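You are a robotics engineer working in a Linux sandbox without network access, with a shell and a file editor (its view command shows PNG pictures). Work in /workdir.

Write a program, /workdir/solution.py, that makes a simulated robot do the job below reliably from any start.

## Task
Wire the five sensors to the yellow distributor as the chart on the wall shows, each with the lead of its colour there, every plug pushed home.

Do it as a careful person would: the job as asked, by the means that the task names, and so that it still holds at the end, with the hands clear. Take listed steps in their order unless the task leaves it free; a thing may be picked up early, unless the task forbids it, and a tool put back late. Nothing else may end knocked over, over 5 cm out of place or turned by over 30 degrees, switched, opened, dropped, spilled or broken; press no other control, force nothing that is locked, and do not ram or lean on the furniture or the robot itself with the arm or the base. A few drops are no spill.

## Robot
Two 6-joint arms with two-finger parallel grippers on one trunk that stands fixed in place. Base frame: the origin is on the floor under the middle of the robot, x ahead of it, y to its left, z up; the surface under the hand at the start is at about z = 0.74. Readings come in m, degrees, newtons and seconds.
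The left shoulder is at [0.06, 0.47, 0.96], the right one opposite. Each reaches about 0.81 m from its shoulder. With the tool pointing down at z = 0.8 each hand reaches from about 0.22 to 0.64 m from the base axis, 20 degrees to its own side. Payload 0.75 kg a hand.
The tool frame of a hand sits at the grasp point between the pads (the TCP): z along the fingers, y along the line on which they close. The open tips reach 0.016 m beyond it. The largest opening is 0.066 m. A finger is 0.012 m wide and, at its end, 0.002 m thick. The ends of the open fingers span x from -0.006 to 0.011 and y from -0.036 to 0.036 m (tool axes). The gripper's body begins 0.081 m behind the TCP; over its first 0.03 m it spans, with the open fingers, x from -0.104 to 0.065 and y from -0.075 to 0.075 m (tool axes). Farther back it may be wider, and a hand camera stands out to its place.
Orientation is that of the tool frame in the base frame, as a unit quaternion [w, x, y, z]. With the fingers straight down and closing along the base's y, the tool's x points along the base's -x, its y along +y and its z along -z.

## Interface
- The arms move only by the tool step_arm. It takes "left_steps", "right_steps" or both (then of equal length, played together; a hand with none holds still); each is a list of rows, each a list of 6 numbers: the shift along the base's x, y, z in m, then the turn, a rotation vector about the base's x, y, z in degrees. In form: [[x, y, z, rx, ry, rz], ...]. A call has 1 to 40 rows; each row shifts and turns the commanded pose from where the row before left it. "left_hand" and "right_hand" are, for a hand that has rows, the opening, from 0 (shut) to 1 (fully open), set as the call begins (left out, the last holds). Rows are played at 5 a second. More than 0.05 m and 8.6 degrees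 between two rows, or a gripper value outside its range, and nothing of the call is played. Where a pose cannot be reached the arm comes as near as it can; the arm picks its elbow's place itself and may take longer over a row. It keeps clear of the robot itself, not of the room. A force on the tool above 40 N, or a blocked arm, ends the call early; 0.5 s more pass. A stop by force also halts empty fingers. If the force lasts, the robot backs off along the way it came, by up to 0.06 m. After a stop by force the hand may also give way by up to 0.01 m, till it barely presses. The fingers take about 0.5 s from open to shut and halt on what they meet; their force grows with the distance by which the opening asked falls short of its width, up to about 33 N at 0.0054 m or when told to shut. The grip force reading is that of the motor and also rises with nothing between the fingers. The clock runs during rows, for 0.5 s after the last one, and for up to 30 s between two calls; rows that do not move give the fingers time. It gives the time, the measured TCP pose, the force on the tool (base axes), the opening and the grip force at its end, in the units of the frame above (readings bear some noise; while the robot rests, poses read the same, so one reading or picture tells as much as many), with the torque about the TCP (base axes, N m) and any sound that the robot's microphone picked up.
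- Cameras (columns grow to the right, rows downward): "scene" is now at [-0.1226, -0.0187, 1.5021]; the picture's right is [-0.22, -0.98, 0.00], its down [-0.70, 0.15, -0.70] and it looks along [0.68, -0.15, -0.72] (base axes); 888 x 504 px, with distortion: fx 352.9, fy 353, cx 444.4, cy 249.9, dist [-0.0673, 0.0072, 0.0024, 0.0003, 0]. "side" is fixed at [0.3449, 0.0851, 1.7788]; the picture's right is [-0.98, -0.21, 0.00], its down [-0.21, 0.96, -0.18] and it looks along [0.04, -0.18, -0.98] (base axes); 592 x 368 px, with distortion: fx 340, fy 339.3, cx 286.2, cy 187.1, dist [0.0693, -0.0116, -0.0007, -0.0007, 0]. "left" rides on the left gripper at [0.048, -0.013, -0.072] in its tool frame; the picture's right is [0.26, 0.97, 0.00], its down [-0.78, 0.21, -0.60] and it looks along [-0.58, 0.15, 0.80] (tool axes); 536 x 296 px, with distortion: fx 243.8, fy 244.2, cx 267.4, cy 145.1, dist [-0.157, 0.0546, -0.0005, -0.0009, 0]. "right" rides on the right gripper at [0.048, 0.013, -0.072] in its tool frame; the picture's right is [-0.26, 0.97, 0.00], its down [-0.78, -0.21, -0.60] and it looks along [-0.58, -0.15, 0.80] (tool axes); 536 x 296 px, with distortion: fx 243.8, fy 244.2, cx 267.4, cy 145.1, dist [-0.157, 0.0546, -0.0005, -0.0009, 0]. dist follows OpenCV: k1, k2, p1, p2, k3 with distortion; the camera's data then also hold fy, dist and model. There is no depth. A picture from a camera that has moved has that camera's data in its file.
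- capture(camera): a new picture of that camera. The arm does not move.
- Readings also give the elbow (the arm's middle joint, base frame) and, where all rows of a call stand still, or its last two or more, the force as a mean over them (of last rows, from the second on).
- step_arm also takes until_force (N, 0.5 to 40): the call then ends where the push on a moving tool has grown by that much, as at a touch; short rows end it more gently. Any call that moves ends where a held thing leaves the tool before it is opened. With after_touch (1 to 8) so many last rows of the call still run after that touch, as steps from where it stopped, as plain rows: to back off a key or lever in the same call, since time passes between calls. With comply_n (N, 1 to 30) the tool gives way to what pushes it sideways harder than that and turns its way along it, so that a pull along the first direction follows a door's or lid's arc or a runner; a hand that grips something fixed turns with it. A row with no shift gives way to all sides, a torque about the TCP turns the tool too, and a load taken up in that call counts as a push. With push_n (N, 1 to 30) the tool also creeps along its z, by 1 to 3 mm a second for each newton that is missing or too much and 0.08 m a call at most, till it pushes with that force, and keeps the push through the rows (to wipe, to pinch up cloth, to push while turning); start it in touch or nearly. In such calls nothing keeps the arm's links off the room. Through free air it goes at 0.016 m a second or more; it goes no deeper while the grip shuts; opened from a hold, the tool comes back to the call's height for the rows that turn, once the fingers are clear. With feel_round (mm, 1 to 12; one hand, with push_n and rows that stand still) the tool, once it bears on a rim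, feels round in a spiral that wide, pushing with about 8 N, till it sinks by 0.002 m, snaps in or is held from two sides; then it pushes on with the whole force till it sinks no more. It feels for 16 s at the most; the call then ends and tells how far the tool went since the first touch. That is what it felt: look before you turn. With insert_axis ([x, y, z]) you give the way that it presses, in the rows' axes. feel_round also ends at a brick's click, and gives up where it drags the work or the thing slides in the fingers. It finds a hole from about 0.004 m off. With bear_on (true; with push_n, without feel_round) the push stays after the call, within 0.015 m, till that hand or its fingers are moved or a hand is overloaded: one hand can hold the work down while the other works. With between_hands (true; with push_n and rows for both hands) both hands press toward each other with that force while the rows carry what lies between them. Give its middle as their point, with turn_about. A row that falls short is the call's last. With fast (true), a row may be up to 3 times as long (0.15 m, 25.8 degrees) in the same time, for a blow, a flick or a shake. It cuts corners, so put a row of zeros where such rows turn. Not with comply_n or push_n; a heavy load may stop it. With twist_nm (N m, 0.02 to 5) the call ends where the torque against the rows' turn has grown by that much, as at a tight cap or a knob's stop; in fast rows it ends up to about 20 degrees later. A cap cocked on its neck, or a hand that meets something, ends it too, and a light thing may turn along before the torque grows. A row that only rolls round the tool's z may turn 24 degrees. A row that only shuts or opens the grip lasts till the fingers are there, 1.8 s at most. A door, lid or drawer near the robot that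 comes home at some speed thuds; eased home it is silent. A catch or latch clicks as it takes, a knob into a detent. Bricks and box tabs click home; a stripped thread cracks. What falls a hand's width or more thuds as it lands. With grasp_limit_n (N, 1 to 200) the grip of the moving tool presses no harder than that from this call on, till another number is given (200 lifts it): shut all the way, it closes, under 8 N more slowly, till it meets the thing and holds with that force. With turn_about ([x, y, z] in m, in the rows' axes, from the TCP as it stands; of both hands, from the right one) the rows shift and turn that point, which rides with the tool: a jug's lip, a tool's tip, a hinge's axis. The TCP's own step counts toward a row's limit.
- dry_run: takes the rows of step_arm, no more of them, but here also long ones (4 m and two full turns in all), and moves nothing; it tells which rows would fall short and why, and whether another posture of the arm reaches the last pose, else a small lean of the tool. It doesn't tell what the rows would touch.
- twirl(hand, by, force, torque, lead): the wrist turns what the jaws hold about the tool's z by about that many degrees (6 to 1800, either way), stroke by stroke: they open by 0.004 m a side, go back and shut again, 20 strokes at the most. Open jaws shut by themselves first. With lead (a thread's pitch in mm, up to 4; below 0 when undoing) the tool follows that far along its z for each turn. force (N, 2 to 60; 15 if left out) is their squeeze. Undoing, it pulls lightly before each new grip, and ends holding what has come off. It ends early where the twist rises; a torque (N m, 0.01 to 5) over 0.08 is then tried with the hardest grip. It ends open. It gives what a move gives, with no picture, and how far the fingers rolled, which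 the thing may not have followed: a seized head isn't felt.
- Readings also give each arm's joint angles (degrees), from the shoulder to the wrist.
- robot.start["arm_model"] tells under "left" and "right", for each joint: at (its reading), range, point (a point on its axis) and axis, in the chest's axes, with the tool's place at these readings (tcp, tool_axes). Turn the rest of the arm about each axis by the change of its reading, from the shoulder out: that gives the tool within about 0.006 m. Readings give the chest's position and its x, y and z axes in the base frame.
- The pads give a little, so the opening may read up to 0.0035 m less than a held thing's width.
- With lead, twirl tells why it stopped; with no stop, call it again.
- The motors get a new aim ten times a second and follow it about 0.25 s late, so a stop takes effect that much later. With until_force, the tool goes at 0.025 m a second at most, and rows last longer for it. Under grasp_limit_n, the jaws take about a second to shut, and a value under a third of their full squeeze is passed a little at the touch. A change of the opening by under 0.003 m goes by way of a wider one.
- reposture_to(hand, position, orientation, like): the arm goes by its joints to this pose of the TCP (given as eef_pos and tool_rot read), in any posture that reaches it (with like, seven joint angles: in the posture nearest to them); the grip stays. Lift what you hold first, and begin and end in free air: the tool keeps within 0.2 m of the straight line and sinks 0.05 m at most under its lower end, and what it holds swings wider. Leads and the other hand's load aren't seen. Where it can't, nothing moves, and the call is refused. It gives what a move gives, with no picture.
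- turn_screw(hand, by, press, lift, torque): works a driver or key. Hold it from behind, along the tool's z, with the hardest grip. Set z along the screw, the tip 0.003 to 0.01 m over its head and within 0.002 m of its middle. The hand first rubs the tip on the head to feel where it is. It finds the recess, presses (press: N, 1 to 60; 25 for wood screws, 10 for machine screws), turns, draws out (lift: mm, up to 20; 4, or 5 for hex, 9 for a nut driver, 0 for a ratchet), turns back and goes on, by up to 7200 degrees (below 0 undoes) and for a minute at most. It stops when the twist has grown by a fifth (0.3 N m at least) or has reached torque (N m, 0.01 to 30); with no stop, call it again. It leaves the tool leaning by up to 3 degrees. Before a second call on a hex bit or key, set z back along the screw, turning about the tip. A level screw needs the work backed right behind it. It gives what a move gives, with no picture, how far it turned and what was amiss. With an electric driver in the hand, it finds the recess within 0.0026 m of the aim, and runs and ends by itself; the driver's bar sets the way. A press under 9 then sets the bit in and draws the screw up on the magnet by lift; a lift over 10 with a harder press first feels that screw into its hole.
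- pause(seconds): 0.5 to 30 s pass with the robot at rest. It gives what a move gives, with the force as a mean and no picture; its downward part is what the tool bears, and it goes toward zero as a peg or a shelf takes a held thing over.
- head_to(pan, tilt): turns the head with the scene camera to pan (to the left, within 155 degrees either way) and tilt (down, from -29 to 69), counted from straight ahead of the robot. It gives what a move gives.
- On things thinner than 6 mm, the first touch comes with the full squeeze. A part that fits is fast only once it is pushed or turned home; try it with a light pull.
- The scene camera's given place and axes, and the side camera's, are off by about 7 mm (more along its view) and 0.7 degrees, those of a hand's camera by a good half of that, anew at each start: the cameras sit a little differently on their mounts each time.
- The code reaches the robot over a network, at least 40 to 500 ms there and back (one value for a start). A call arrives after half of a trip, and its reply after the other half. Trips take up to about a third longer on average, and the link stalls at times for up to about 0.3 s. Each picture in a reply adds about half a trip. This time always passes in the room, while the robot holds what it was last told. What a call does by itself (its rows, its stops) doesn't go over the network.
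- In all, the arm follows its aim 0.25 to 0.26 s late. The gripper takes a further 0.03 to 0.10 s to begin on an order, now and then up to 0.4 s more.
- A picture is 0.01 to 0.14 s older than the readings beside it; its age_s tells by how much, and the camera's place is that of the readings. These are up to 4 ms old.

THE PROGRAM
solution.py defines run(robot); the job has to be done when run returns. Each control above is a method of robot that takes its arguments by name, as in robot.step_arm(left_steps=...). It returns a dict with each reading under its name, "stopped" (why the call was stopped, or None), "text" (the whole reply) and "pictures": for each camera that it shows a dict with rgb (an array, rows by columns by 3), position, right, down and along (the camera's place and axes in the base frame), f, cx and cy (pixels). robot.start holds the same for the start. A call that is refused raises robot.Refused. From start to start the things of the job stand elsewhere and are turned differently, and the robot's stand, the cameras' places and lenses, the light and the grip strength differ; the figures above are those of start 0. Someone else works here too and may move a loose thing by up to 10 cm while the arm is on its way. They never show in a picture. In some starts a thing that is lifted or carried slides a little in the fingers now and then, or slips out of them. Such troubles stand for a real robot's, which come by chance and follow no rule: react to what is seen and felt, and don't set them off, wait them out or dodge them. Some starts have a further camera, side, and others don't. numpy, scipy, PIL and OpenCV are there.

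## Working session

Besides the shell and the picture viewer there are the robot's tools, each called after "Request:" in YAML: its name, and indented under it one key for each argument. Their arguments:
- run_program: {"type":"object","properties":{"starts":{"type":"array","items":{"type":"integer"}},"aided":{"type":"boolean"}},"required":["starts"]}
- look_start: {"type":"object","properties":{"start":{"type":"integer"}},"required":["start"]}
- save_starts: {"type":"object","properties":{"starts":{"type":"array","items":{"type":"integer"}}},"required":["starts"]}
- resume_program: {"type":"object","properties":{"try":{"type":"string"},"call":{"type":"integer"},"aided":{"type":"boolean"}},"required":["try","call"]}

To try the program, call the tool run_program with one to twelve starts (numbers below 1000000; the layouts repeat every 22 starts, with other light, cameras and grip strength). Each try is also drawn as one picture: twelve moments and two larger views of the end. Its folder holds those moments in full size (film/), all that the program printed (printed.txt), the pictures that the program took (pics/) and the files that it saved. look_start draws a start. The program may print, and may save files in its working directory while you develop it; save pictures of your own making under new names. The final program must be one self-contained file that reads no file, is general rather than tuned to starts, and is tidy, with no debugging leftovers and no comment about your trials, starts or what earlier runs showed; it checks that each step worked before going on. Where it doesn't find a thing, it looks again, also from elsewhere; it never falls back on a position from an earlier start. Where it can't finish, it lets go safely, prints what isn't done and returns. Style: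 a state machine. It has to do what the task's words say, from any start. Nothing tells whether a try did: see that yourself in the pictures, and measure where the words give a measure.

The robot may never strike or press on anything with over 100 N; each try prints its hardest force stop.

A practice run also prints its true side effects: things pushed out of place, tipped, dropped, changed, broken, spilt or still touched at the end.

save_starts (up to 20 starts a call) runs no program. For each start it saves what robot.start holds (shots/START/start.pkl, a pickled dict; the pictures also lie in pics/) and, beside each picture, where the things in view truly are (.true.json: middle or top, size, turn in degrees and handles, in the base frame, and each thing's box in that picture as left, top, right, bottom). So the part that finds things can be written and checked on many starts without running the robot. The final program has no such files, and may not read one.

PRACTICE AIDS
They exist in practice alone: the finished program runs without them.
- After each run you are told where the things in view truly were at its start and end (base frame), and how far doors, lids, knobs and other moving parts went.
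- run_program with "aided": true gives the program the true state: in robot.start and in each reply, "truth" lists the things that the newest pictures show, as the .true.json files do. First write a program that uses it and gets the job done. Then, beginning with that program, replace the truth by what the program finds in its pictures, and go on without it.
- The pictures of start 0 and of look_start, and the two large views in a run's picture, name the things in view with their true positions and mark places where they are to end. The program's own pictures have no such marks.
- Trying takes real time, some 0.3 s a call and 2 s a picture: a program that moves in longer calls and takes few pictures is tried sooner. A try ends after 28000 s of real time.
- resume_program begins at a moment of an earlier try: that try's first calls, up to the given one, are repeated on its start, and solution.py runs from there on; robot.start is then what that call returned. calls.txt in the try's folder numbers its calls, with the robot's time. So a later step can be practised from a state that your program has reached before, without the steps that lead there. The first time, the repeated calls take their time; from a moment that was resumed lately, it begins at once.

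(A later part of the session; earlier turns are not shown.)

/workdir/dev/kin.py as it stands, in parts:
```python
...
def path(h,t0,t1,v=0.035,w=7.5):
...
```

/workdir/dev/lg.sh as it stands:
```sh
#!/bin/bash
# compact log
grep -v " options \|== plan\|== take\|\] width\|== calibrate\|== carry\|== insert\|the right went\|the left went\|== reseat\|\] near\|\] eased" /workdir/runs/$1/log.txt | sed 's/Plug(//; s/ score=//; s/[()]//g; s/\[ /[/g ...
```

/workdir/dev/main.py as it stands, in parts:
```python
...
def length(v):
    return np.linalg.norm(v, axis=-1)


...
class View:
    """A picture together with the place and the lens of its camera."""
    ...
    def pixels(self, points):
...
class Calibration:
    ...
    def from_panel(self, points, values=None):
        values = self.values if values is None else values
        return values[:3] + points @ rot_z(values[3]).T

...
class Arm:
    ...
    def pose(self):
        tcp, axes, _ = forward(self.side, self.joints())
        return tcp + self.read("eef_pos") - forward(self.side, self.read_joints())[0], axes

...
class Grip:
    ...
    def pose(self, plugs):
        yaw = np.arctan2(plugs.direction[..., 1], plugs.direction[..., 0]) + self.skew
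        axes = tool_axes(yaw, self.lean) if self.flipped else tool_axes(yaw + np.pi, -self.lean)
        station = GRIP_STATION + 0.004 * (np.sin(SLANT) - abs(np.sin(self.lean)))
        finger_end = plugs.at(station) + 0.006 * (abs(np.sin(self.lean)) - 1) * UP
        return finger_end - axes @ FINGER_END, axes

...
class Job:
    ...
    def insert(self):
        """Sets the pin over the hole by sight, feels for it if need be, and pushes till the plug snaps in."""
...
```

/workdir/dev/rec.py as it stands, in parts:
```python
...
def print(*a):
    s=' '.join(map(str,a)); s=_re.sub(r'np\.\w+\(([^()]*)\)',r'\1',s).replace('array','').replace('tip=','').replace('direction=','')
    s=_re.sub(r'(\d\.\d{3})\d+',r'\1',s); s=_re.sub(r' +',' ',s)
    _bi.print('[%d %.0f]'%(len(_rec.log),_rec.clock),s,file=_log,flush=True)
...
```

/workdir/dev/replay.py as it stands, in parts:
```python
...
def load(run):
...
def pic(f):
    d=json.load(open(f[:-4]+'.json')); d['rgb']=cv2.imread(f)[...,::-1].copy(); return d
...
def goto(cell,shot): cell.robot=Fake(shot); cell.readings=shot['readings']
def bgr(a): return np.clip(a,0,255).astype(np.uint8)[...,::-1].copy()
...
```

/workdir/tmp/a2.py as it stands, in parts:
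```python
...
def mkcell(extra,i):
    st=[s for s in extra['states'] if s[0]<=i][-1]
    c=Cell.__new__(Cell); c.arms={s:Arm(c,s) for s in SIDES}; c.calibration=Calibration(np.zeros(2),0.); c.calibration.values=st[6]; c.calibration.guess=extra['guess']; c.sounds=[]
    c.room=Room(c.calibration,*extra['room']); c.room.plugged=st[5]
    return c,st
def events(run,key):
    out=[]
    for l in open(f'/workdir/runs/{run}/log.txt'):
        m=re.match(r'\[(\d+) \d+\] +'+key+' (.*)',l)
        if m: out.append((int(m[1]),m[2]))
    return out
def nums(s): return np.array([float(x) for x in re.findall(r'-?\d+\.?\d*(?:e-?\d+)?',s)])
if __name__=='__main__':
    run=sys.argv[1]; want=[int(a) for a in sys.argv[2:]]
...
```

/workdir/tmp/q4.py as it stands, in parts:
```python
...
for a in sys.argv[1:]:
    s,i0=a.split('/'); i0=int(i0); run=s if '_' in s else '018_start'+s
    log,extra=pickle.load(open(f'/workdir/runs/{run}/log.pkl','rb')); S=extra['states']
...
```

View /workdir/tmp/v.png

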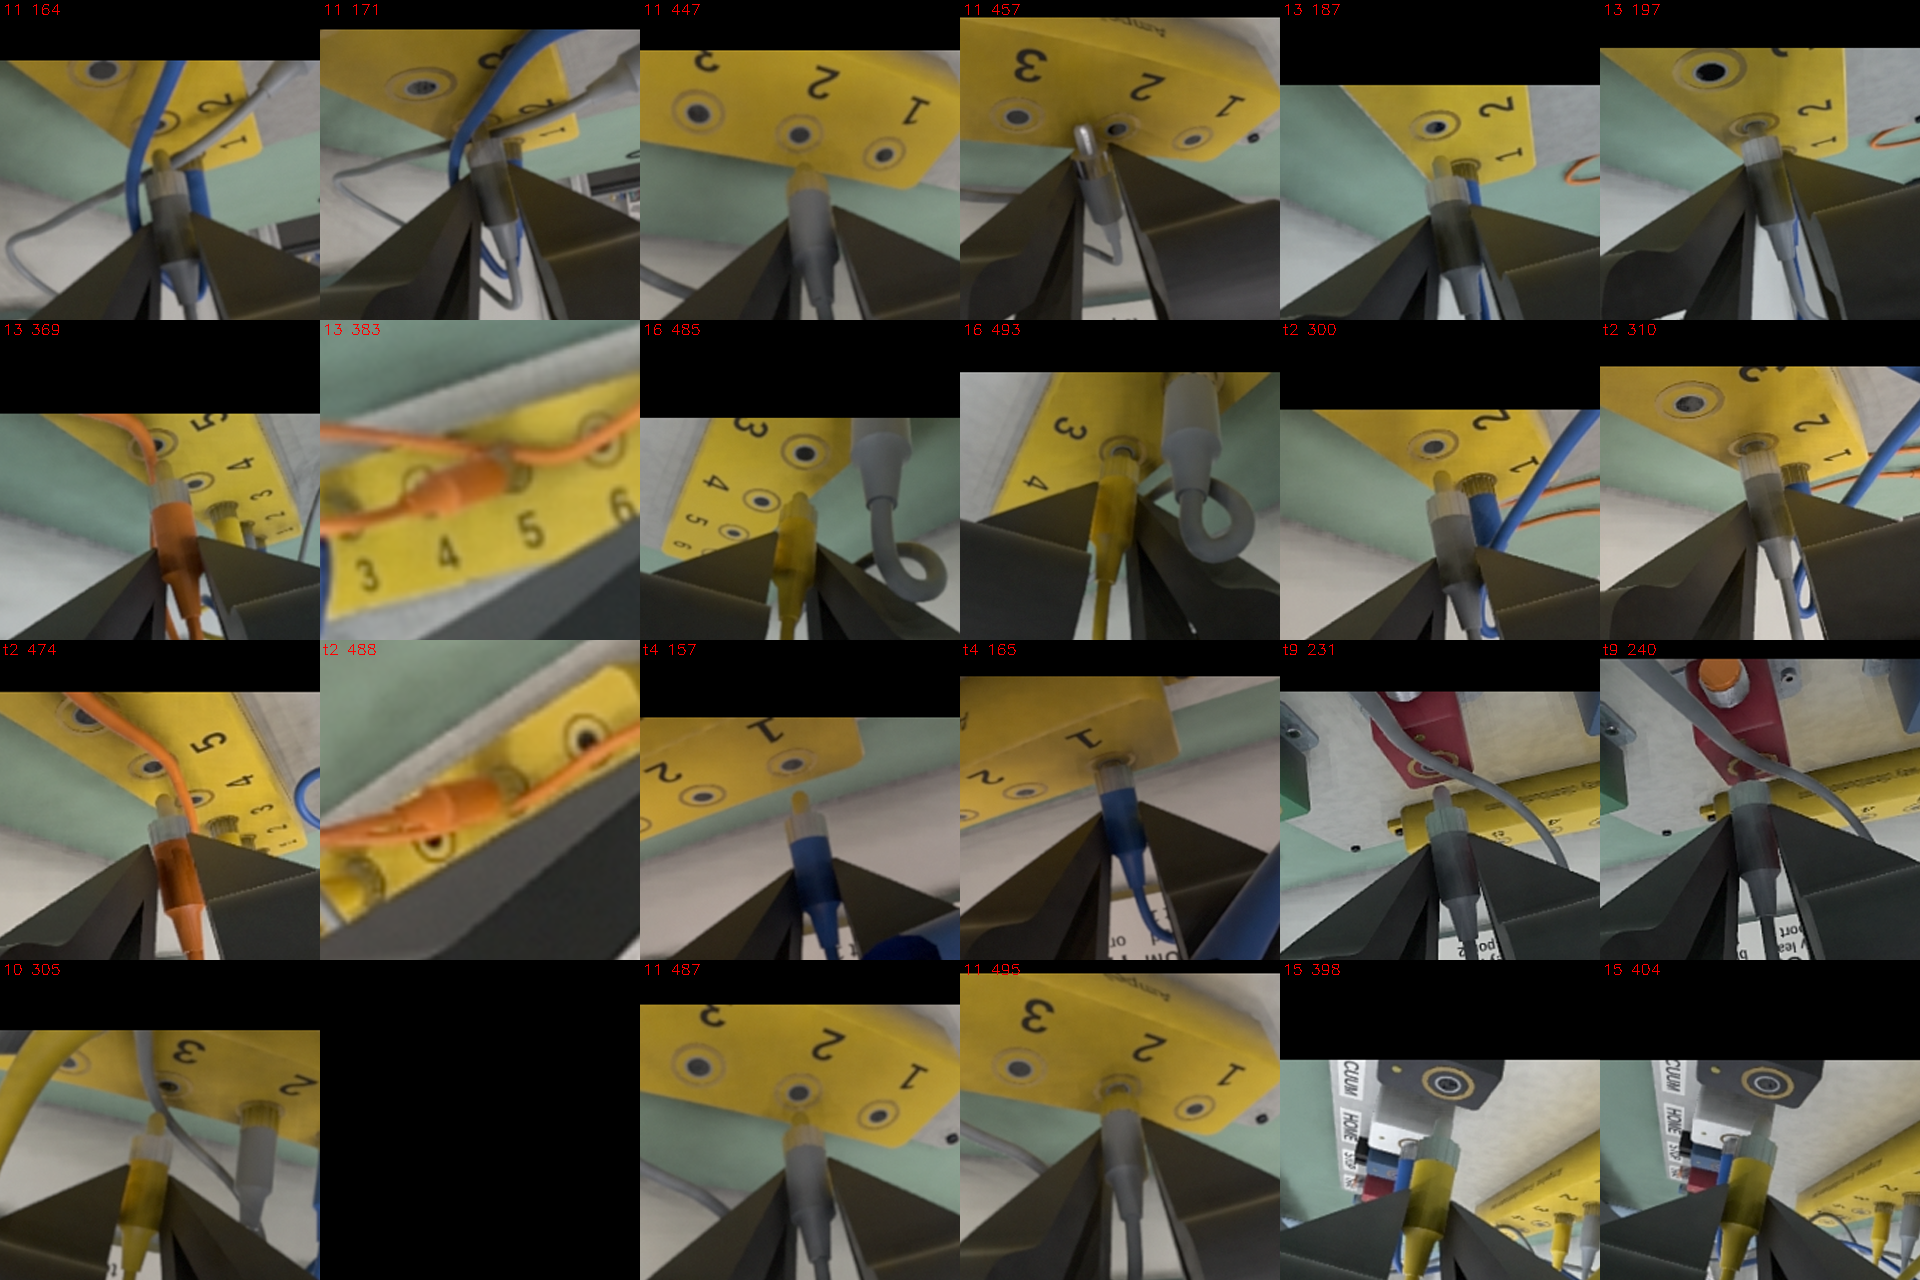

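```bash
cd /workdir && export OMP_NUM_THREADS=1 && cat > tmp/sc.py <<'EOF'
"zoomed panel views from the scene camera or others: sc.py RUN/call,call ..."
import sys; sys.path.insert(0,'/workdir/tmp')
from a2 import *
def panel(run,calls,S=400,half=0.19):
    shots,log,extra=load(run); ims=[]
    for a in calls:
        s=next(s for s in shots if s['i']>=int(a)); c,st=mkcell(extra,s['i']); goto(c,s)
        if s['cam']=='scene':
            v=View(pic(s['file'])); p=c.calibration.from_panel(np.array([0.06,0,0.79])); cc=v.pixels(p); k=S/2/(half*v.focal[0]/length(p-v.position))
            A=np.array([[k,0,268-k*cc[0]],[0,k,148-k*cc[1]]]); im=cv2.warpAffine(bgr(255*(v.image/255)**0.8),A,(536,296),flags=cv2.INTER_CUBIC)
        else: im=(255*(cv2.imread(s['file'])/255)**.8).astype(np.uint8)
        cv2.putText(im,'%s %d %s'%(run[9:],s['i'],s['cam']),(2,14),0,.5,(0,0,255)); ims.append(im)
    return ims
if __name__=='__main__':
    ims=[]
    for a in sys.argv[1:]:
        run,calls=a.split('/'); ims+=panel(run if '_' in run else '018_start'+run,calls.split(','))
    ims+=[ims[0]*0]*(-len(ims)%3)
    cv2.imwrite('/workdir/tmp/v.png',np.vstack([np.hstack(ims[k:k+3]) for k in range(0,len(ims),3)]))
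EOF
python tmp/sc.py 9/346,390,392 10/257,302,305 9/278,403,502 10/317,380,457
```

```text
(no output)
```

View /workdir/tmp/v.png

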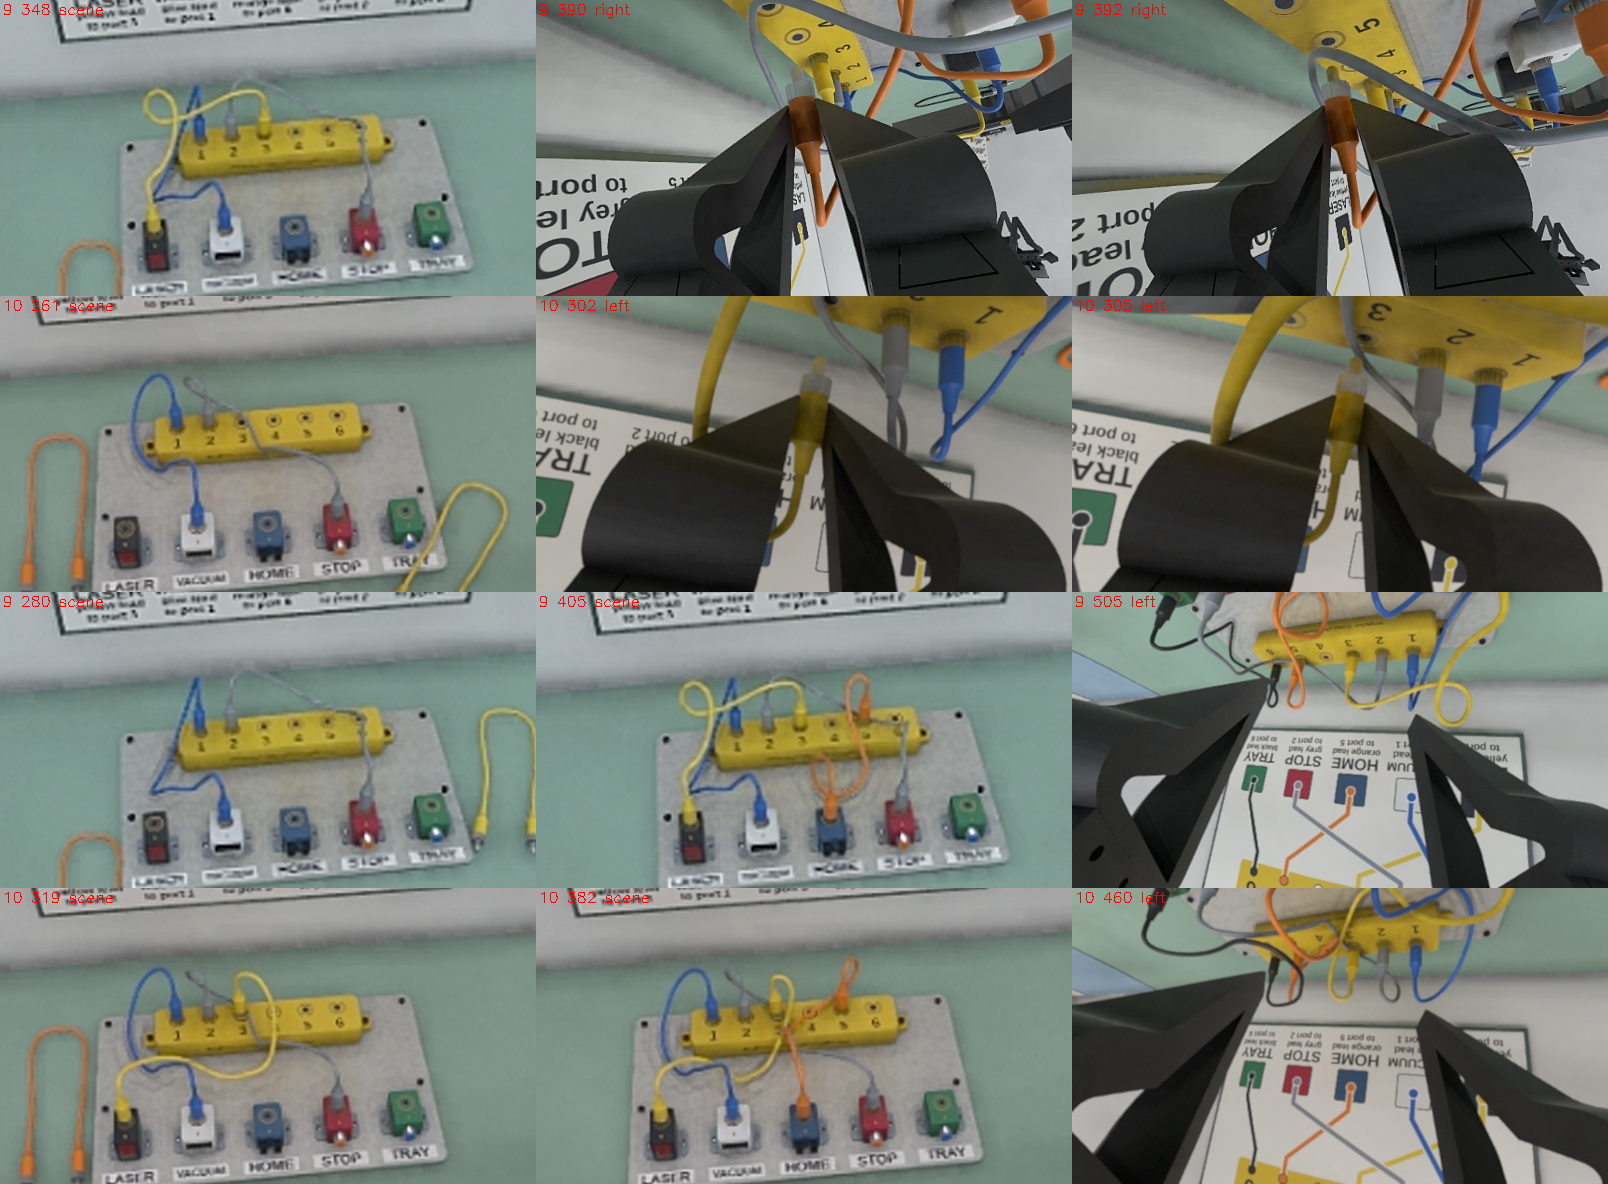

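```bash
cd /workdir && export OMP_NUM_THREADS=1 && cat > tmp/q5.py <<'EOF'
import sys,glob; sys.path.insert(0,'/workdir/tmp'); sys.path.insert(0,'/workdir/dev')
from a2 import *
for d in sorted(glob.glob(f'/workdir/runs/{sys.argv[1]}_start*')):
    run=d.split('/')[-1]
    log,extra=pickle.load(open(f'/workdir/runs/{run}/log.pkl','rb')); S=extra['states']; c,_=mkcell(extra,1e9)
    R=events(run,'reseated'); A=events(run,'reseat at'); E=events(run,'eased')
    for j,st in enumerate(S[:-1]):
        if st[1]!='reseat': continue
        a,b=st[0],S[j+1][0]
        r=[nums(e[1]) for e in R if a<e[0]<=b]; at=[nums(e[1]) for e in A if e[0]==a]
        if not at: print(run[9:],a,'no place'); continue
        at=at[0]; side='left' if 'left_steps' in log[a][1] else 'right'
        e=[x[0] for x in E if a<x[0]<=b]
        tr=[]
        for i in range(e[0] if e else a,b):
            n,k,rr=log[i]
            if n=='step_arm' and ('until_force' in k or i==e[0]):
                c.readings=rr; tcp,ax=c.arms[side].pose()
                ps=[x for x in rr.get('truth') or [] if x['name']==st[2]+' plug' and length(np.array(x['centre'])-tcp)<0.04]
                tr.append('%d%s/%s'%((tcp[2]-0.74)*1e3,'s' if rr['stopped'] else '',ps[0].get('tilt') if ps else '?'))
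        h=st[7]
        pre='%2.0f°'%np.degrees(np.arcsin(h[1][0]))
        if len(sys.argv)>2 and S[j+1][1]=='carry': continue
        print(run[9:],a,st[2][:3],'anch' if st[4] is not None else 'free',side[0],pre,(at[:2]-c.calibration.values[:2]).round(2),'%4.0f'%np.degrees(np.arctan2(at[4],at[3])),'%.1f'%at[6],' '.join(tr),'->',('%.0f° out %.0f sc %.1f'%(np.degrees(np.arcsin(r[0][3])),r[0][7]*1e3,r[0][6])) if r else 'lost',S[j+1][1])
EOF
python tmp/q5.py 018
```

```text
10 137 blu anch l 81° [0.19 0.27]   45 0.1 23s/126 17s/112 14s/110 13s/107 -> 46° out 37 sc 1.0 find
10 213 gre anch r 56° [ 0.09 -0.21]  -30 0.4 13s/98 13s/98 -> 17° out -3 sc 0.7 find
10 234 gre anch r 62° [-0.07 -0.25] -135 0.2 13s/96 13s/96 -> 45° out 22 sc 1.1 carry
10 357 ora anch r 72° [ 0.17 -0.23]  -45 0.0 13s/98 13s/97 -> 46° out 23 sc 1.1 carry
10 420 bla anch r 79° [ 0.02 -0.31] -105 0.1 18s/114 17s/114 14s/110 13s/109 -> lost find
11 115 blu anch l 70° [0.11 0.21]   15 0.0 14s/109 14s/109 -> 48° out 24 sc 1.2 carry
11 171 gre free r 64° [ 0.14 -0.25]  -60 -0.5 19s/98 18s/98 17s/98 14s/98 14s/98 -> 42° out 27 sc 0.9 carry
11 215 gre anch l 80° [0.18 0.24]   15 -0.4 20s/119 15s/108 14s/107 -> 47° out 39 sc 1.1 find
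11 260 gre anch l 81° [0.2  0.19]    0 -0.2 15s/107 14s/107 -> 49° out 40 sc 1.3 find
11 432 gre anch r 14° [-0.13 -0.12]  150 0.0 15s/70 14s/72 -> 20° out 19 sc 1.2 carry
11 457 gre anch r 21° [-0.14 -0.19]  180 0.1 13s/103 13s/103 -> 4° out -3 sc 1.1 find
11 495 gre anch r 20° [-0.15 -0.07]  135 0.1 13s/63 13s/63 -> 15° out 4 sc 1.3 find
11 619 blu anch l 86° [-0.12 -0.08] -105 0.0 15s/112 15s/112 -> 47° out 20 sc 1.6 carry
13 110 blu anch l 80° [0.11 0.21]   15 0.0 13s/95 13s/95 -> 50° out 26 sc 1.3 carry
13 258 yel anch r 62° [ 0.2  -0.15]  -30 -0.9 14s/99 14s/99 -> lost find
13 277 yel anch r 50° [ 0.2  -0.18]  -30 -1.7 14s/93 14s/93 -> lost find
13 351 ora free r 62° [ 0.05 -0.25]  -40 -0.8 17s/93 15s/90 -> 48° out 32 sc 1.2 carry
13 391 ora anch r 61° [ 0.1  -0.24]  -75 0.0 14s/113 14s/113 -> lost find
13 411 ora anch r 81° [ 0.2  -0.18]  -30 -0.6 14s/102 14s/102 -> lost find
13 479 bla free r 61° [ 0.16 -0.31]  -60 -0.7 14s/100 14s/100 -> -0° out 5 sc 1.0 find
13 527 bla anch r 84° [ 0.07 -0.33]  -60 -0.0 21s/114 18s/112 16s/107 -> 49° out 27 sc 1.4 carry
14 115 blu anch r 75° [-0.13 -0.02] -165 0.1 13s/108 13s/108 -> 38° out 21 sc 1.5 carry
14 149 gre free r 61° [-0.04 -0.36]  180 0.7 14s/98 14s/97 -> 46° out 24 sc 1.3 carry
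14 243 yel anch r 83° [-0.14  0.24]  120 0.2 12s/104 12s/104 -> 46° out 29 sc 1.5 carry
14 305 ora free r 76° [-0.1  0. ]  -80 0.0 13s/106 13s/106 -> 47° out 25 sc 1.3 carry
14 362 ora anch r 77° [ 0.18 -0.26]  -45 -0.3 13s/107 13s/107 -> 50° out 28 sc 1.1 carry
14 421 bla free r 77° [-0.1  -0.06]  -80 -0.1 13s/105 13s/105 -> 49° out 26 sc 1.3 carry
15 114 blu anch l 73° [0.11 0.22]   15 -0.0 13s/100 13s/100 -> 48° out 38 sc 1.2 find
15 136 blu anch l 64° [0.02 0.28]   60 -0.1 13s/98 13s/97 -> 48° out 26 sc 1.1 carry
15 204 gre anch r 57° [ 0.11 -0.2 ]  -15 0.2 12s/99 12s/99 -> 48° out 36 sc 1.0 find
15 226 gre anch r 63° [-0.07 -0.25] -150 -0.1 12s/95 12s/95 -> 48° out 23 sc 1.2 carry
15 297 yel anch l 80° [0.18 0.19]    0 -0.9 22s/125 21s/123 19s/121 13s/106 13s/104 -> 47° out 36 sc 1.4 find
15 321 yel anch l 63° [0.14 0.19]    0 -1.0 13s/102 13s/101 -> 44° out 32 sc 1.3 carry
15 335 yel anch l 47° [0.09 0.21]   30 -1.9 20s/90 18s/90 18s/90 13s/90 13s/90 -> 46° out 39 sc 1.2 find
15 360 yel anch l 81° [0.14 0.19]    0 -1.8 13s/105 13s/105 -> 46° out 38 sc 1.3 find
15 382 yel anch l 81° [0.2  0.19]    0 -1.8 24s/126 22s/123 22s/123 15s/107 13s/102 -> 47° out 31 sc 1.6 carry
16 114 blu anch l 62° [0.18 0.25]   45 0.1 19s/107 18s/107 18s/107 17s/107 13/100 -> lost recover
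16 151 blu anch l 82° [0.1  0.26]   75 -0.0 25s/128 21s/124 20s/121 13s/105 13/105 -> lost recover
16 187 blu anch l 79° [0.13 0.24]   60 -0.0 13s/107 13s/107 -> 48° out 36 sc 1.0 find
16 208 blu anch l 83° [0.1  0.27]   75 0.1 13s/105 13s/105 -> 52° out 30 sc 1.0 carry
16 312 gre free r 19° [-0.05 -0.29] -140 0.2 13s/90 13s/90 -> 46° out 24 sc 1.2 carry
16 401 gre anch l 78° [0.18 0.24]   15 -0.5 13s/105 13s/105 -> 44° out 23 sc 1.0 carry
16 467 yel anch l 65° [-0.11  0.26]  150 0.2 14s/107 14s/107 -> 24° out 18 sc 1.4 carry
16 502 yel anch l 24° [0.03 0.32]  105 0.3 20s/60 19s/60 19s/60 15s/60 14s/60 -> 19° out 12 sc 1.1 find
16 530 yel anch l 63° [-0.07  0.3 ]  135 0.2 14s/95 14s/95 -> 4° out 17 sc 1.1 find
16 550 yel anch l 74° [-0.02  0.29]  120 0.1 17s/111 14s/105 14s/104 -> -10° out -3 sc 1.0 find
2 286 gre anch r 57° [ 0.06 -0.22]  -45 0.4 13s/101 13s/101 -> 48° out 31 sc 0.8 carry
2 363 yel anch r 73° [-0.11  0.25]  105 0.2 18s/117 13s/108 13s/107 -> 43° out 7 sc 1.5 find
2 389 yel anch r 79° [-0.13 -0.  ] -105 -0.2 23s/119 23s/120 19s/117 19s/116 14s/106 -> 45° out 29 sc 1.4 carry
2 496 ora anch r 77° [ 0.1  -0.24]  -75 -0.1 13s/94 13s/94 -> 43° out 20 sc 1.2 carry
4 90 blu free r 65° [-0.15 -0.05] -120 0.2 14s/98 14s/98 -> 46° out 29 sc 1.3 carry
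4 129 blu anch r 64° [-0.12 -0.09] -105 0.1 14s/96 14s/96 -> 11° out -2 sc 0.9 find
4 165 blu anch r 61° [-0.17  0.09]  120 -0.3 14s/88 14s/88 -> 48° out 36 sc 1.3 find
4 188 blu anch r 81° [-0.12 -0.03] -105 -0.3 22s/120 22s/119 22s/119 21s/119 14s/105 -> 44° out 31 sc 1.3 carry
4 201 blu anch r 48° [-0.15  0.17]  120 -0.1 23s/88 22s/88 20s/88 14s/89 14s/89 -> 48° out 29 sc 1.3 carry
4 268 gre anch r 60° [-0.15 -0.17] -120 0.5 14s/97 14s/97 -> 46° out 21 sc 1.1 carry
4 334 yel anch r 65° [-0.12  0.28]  105 0.2 19s/112 15s/112 14s/112 -> 49° out 16 sc 1.4 find
4 395 ora free r 80° [-0.15  0.26]  120 -0.1 14s/103 14s/103 -> 51° out 36 sc 1.3 find
4 444 ora anch r 77° [ 0.18 -0.23]  -45 0.1 17s/116 16s/116 -> 50° out 34 sc 1.0 find
4 466 ora anch r 61° [ 0.05 -0.24]  -90 -0.5 14s/99 14s/99 -> 44° out 26 sc 1.2 carry
4 531 bla free r 78° [-0.18 -0.02] -120 0.1 18s/113 19s/113 18s/113 17s/113 14s/110 -> 48° out 30 sc 1.2 carry
5 114 blu anch l 62° [-0.14  0.15] -165 0.1 15s/103 15s/103 -> 49° out 20 sc 1.5 carry
5 211 yel free r 78° [-0.09 -0.23] -100 0.2 16s/111 13s/106 12s/105 -> 45° out 24 sc 1.2 carry
5 248 yel anch r 78° [-0.13  0.22]  105 -0.1 14s/106 14s/106 -> 67° out 31 sc 1.3 find
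5 298 yel anch r 77° [-0.15  0.11]  120 -0.9 17s/115 17s/113 15s/110 -> 46° out 35 sc 1.4 find
5 391 yel anch r 79° [-0.13  0.25]  105 -0.2 16s/112 16s/113 15s/111 -> 53° out 24 sc 1.4 carry
5 462 ora anch r 75° [-0.13  0.15]  105 0.1 14s/105 14s/105 -> 49° out 17 sc 1.4 carry
5 523 bla free r 79° [-0.09 -0.08]  -80 -0.2 24s/125 24s/125 21s/125 13s/110 13s/110 -> 49° out 28 sc 1.4 carry
5 578 bla anch r 59° [-0.01 -0.32] -120 0.1 12s/100 12s/100 -> 46° out 18 sc 1.3 carry
6 234 yel anch r 65° [-0.11  0.27]  105 0.0 10s/88 10s/88 -> 36° out 18 sc 1.4 carry
6 271 ora free r 79° [-0.09  0.27]  100 -0.0 15s/93 15s/92 -> 42° out 27 sc 1.4 carry
6 309 ora anch r 75° [ 0.17 -0.23]  -45 -0.0 17s/114 15s/109 14s/107 -> 49° out 13 sc 1.2 find
6 408 ora anch r 76° [ 0.05 -0.27]  -90 -0.4 13s/106 13s/106 -> -1° out 4 sc 1.1 find
6 429 ora anch r 80° [-0.01 -0.21] -165 -0.4 13s/106 13s/106 -> 46° out 30 sc 1.4 carry
6 489 bla free r 76° [-0.08 -0.1 ]  -80 -0.3 12s/104 12s/104 -> 50° out 23 sc 1.6 carry
6 525 bla anch r 62° [-0.06 -0.31] -135 0.2 14s/96 14s/96 -> 46° out 3 sc 1.4 find
8 122 blu anch r 61° [-0.15  0.15]  120 0.2 29s/106 27s/106 26s/106 23s/106 14s/102 -> 44° out 9 sc 1.3 find
8 148 blu anch r 61° [-0.15  0.11]  120 0.0 17s/90 17s/90 16s/90 -> 40° out 27 sc 1.2 carry
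8 221 gre anch r 56° [ 0.06 -0.23]  -45 0.4 15s/98 14s/98 -> 44° out 24 sc 0.7 carry
8 303 yel anch r 65° [-0.17  0.17]  120 -0.1 28s/111 27s/111 25s/111 23s/111 13/111 -> lost recover
8 335 yel anch r 78° [-0.15  0.17]  120 -0.1 30s/126 26s/126 25s/126 22s/122 14/107 -> lost recover
8 402 ora free l 81° [-0.1   0.37]  140 0.2 26s/127 25s/126 23s/123 20s/120 15s/107 -> 52° out 26 sc 1.4 carry
8 446 ora anch r 78° [-0.19  0.09]  135 -0.1 12s/106 12s/106 -> 46° out 16 sc 1.4 find
8 522 bla free r 84° [-0.1  -0.14]  -60 -0.0 14s/106 14s/106 -> 53° out 28 sc 1.1 carry
8 563 bla anch r 62° [ 0.06 -0.3 ]  -45 0.2 15s/99 15s/99 -> 52° out 32 sc 1.1 carry
9 125 blu anch r 68° [-0.15  0.16]  120 -0.1 18s/97 17s/90 17s/90 17s/90 14/90 -> lost recover
9 185 blu anch l 60° [-0.17  0.11] -135 -0.4 14s/100 14s/100 -> 36° out 22 sc 1.4 carry
9 320 yel anch r 57° [-0.16  0.16]  120 -0.1 13s/103 13s/103 -> 47° out 24 sc 1.6 carry
9 441 bla free r 78° [-0.1  -0.05]  -60 -0.1 13s/110 13s/108 -> 48° out 27 sc 1.3 carry
9 478 bla anch r 80° [-0.13 -0.24] -105 0.1 13s/109 13s/109 -> 49° out 29 sc 1.4 carry
```

```bash
cd /workdir && export OMP_NUM_THREADS=1 && cat > tmp/q6.py <<'EOF'
import sys; sys.path.insert(0,'/workdir/tmp')
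from sc import *
ims=[]
for a in sys.argv[1:]:
    s,i=a.split('/'); ims+=panel(s if '_' in s else '018_start'+s,[int(i)+1])
ims+=[ims[0]*0]*(-len(ims)%3)
cv2.imwrite('/workdir/tmp/v.png',np.vstack([np.hstack(ims[k:k+3]) for k in range(0,len(ims),3)]))
EOF
python tmp/q6.py 10/213 4/129 6/408 6/525 2/363 16/530 16/550 13/479 11/457 10/137 16/467 5/248 11/432 11/495 16/502
```

```text
(no output)
```

View /workdir/tmp/v.png

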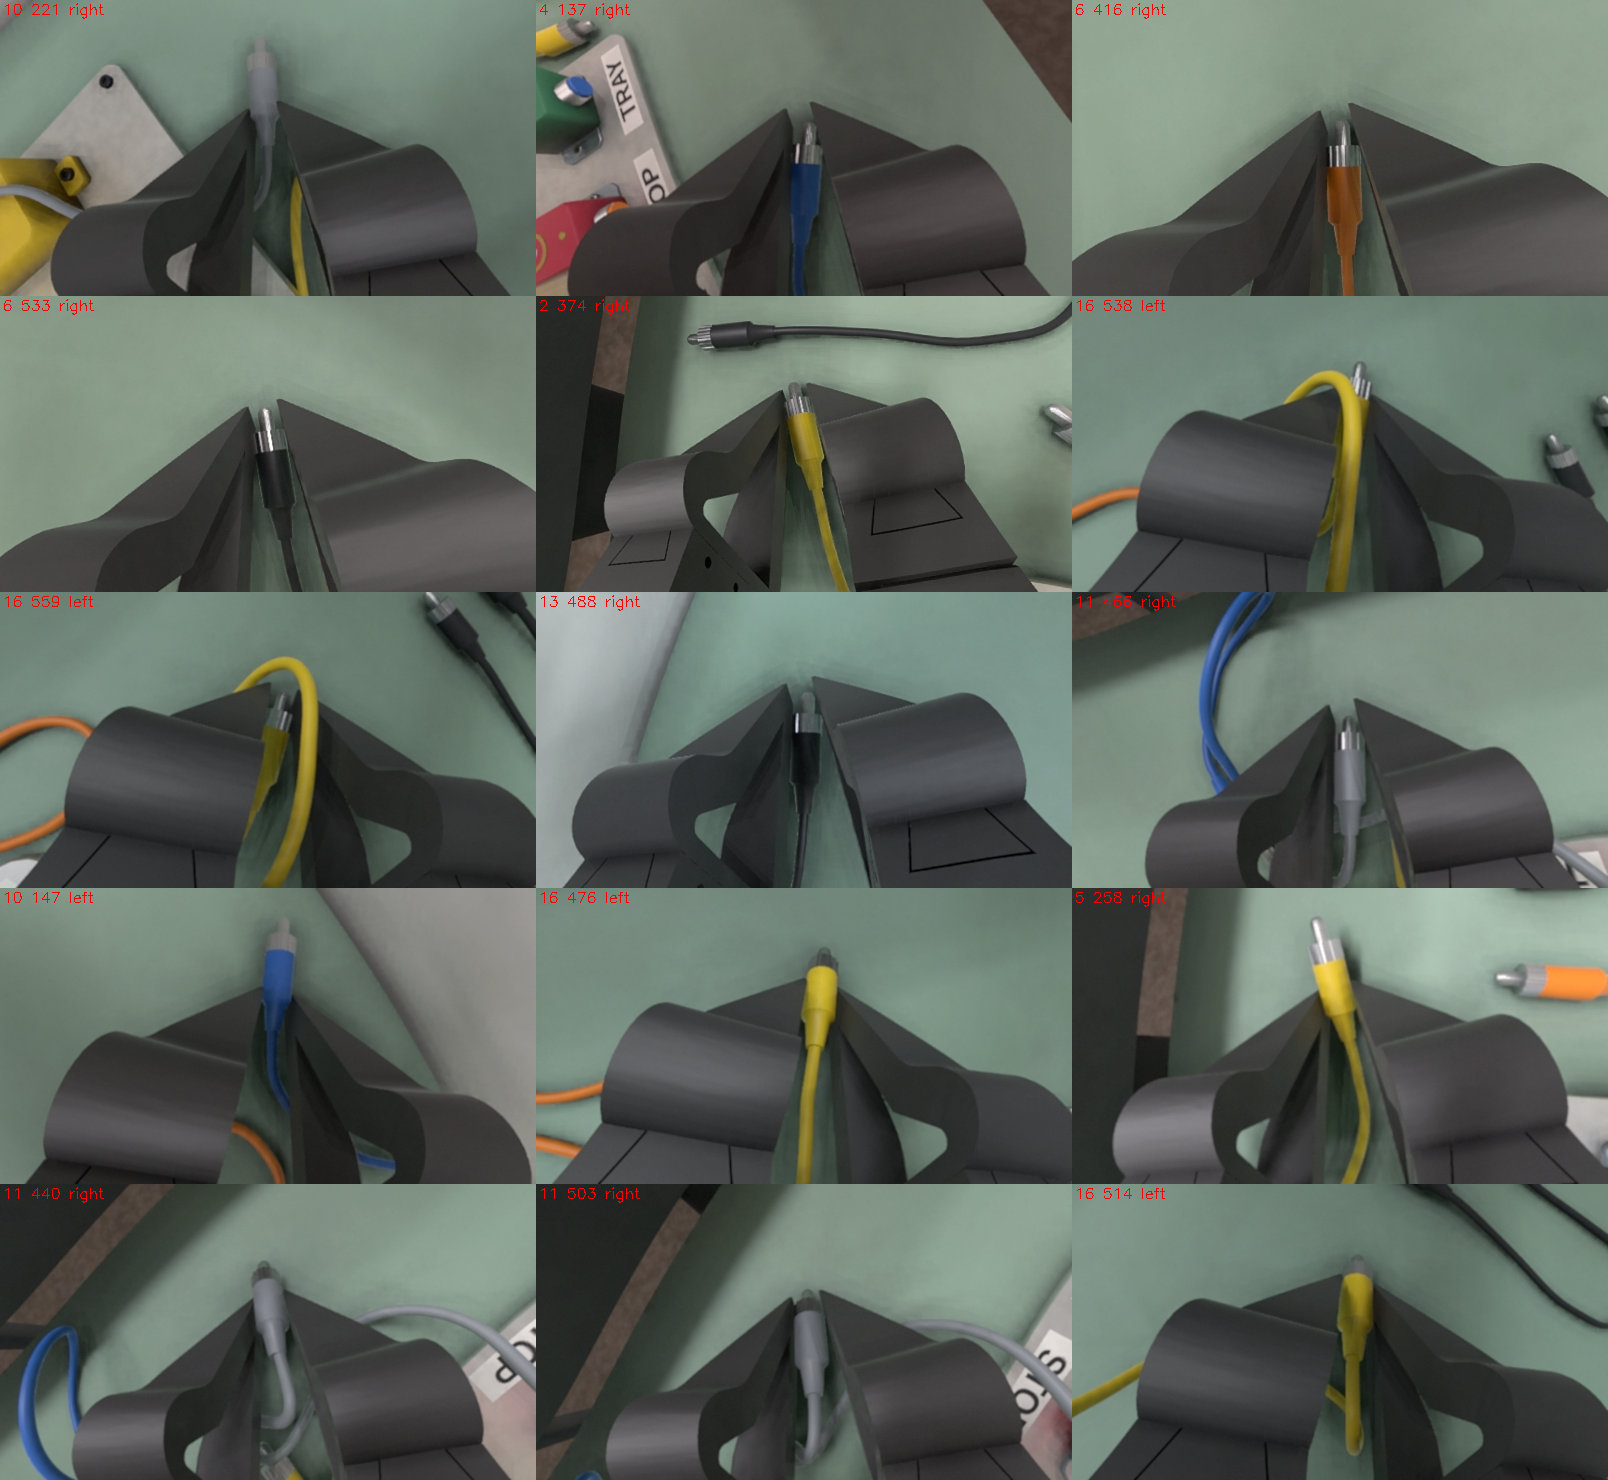

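```bash
cd /workdir && export OMP_NUM_THREADS=1 && dev/lg.sh 018_start2 190 | awk -F'[][ ]' '$2>=86 && $2<=142' | cut -c1-170; python tmp/sc.py 2/108,118,140 5/312,324,340 6/322,343,367 9/137,150,160 11/278,405,509
```

```text
[88 163] grip error [-0.658 1.183 -0.493] 0.104 -1.189
[89 165] carry -35.0 0.490 0.0 [-33.465 -11.577 7.512 65.954 -65.432 -42.195]
[89 165] landing [0.252, 0.032, 0.746], [-0.616, 0.788, 0. ],1.982
[90 168]  > left hand out of reach, : row 10 row 10: joint 5 at its end 1 is at the shoulder; short by 0.014 m and 0.0 degrees
[94 181] hover [20.968 -0.781 30.644] [0.759 0.009 0.651] 1.721 -35.0
[99 190] low look [0.161 -0.074 -0.32 ] [0 6 7 8 9] [-0.039 0.032 -0.299] 1.637
[102 196]  depth [-0.102 -0.132 -0.818]
[103 203]  depth [1.027 -0.633 -10.397]
[104 205]  depth [3.903 -2.726 -10.885]
[104 205] == release blue 7 
[107 212]  truth [[0.37, -0.126, 0.79], -127.0, 3, [0.314, -0.06, 0.748], -161.0, 82]
[107 212] == find blue 0 
[110 218] seen [0.267 0.012] [[0.32 , -0.058], 0.56, [0.322, -0.073], 0.18]
[110 218] take left [-20.054 27.502] False [0.318, -0.034, 0.747], [-0.156, 0.987, 0.032],0.718 hand_on
[115 229] grip error [-1.061 2.451 6.752] 27.971 -11.445
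[122 240] grip error [1.863 -0.12 7.573] 26.678 -12.479
[122 240] Setback: the fingers don't get round the blue plug.
[122 240] == recover blue 0 
[125 249] [0.375 -0.19 -0. 0.006] [7, 7] 15
[125 249] == choose blue 0 wall 263 cpu 11
[127 250] == find blue 0 
[130 257] seen [0.316 -0.06 ] [[0.318, -0.059], 0.76, [0.325, -0.072], 0.42, [0.329, -0.083], 0.29, [0.335, -0.112], 0.22]
[130 257] take right [-20.054 14.324] False [0.313, -0.035, 0.745], [-0.251, 0.967, -0.036],0.698 hand_on
[135 268] grip error [-3.132 -1.648 7.384] 14.715 -12.780
[142 279] grip error [0.056 0.36 7.462] 13.717 -13.518
[142 279] Setback: the fingers don't get round the blue plug.
[142 279] == recover blue 0 
```

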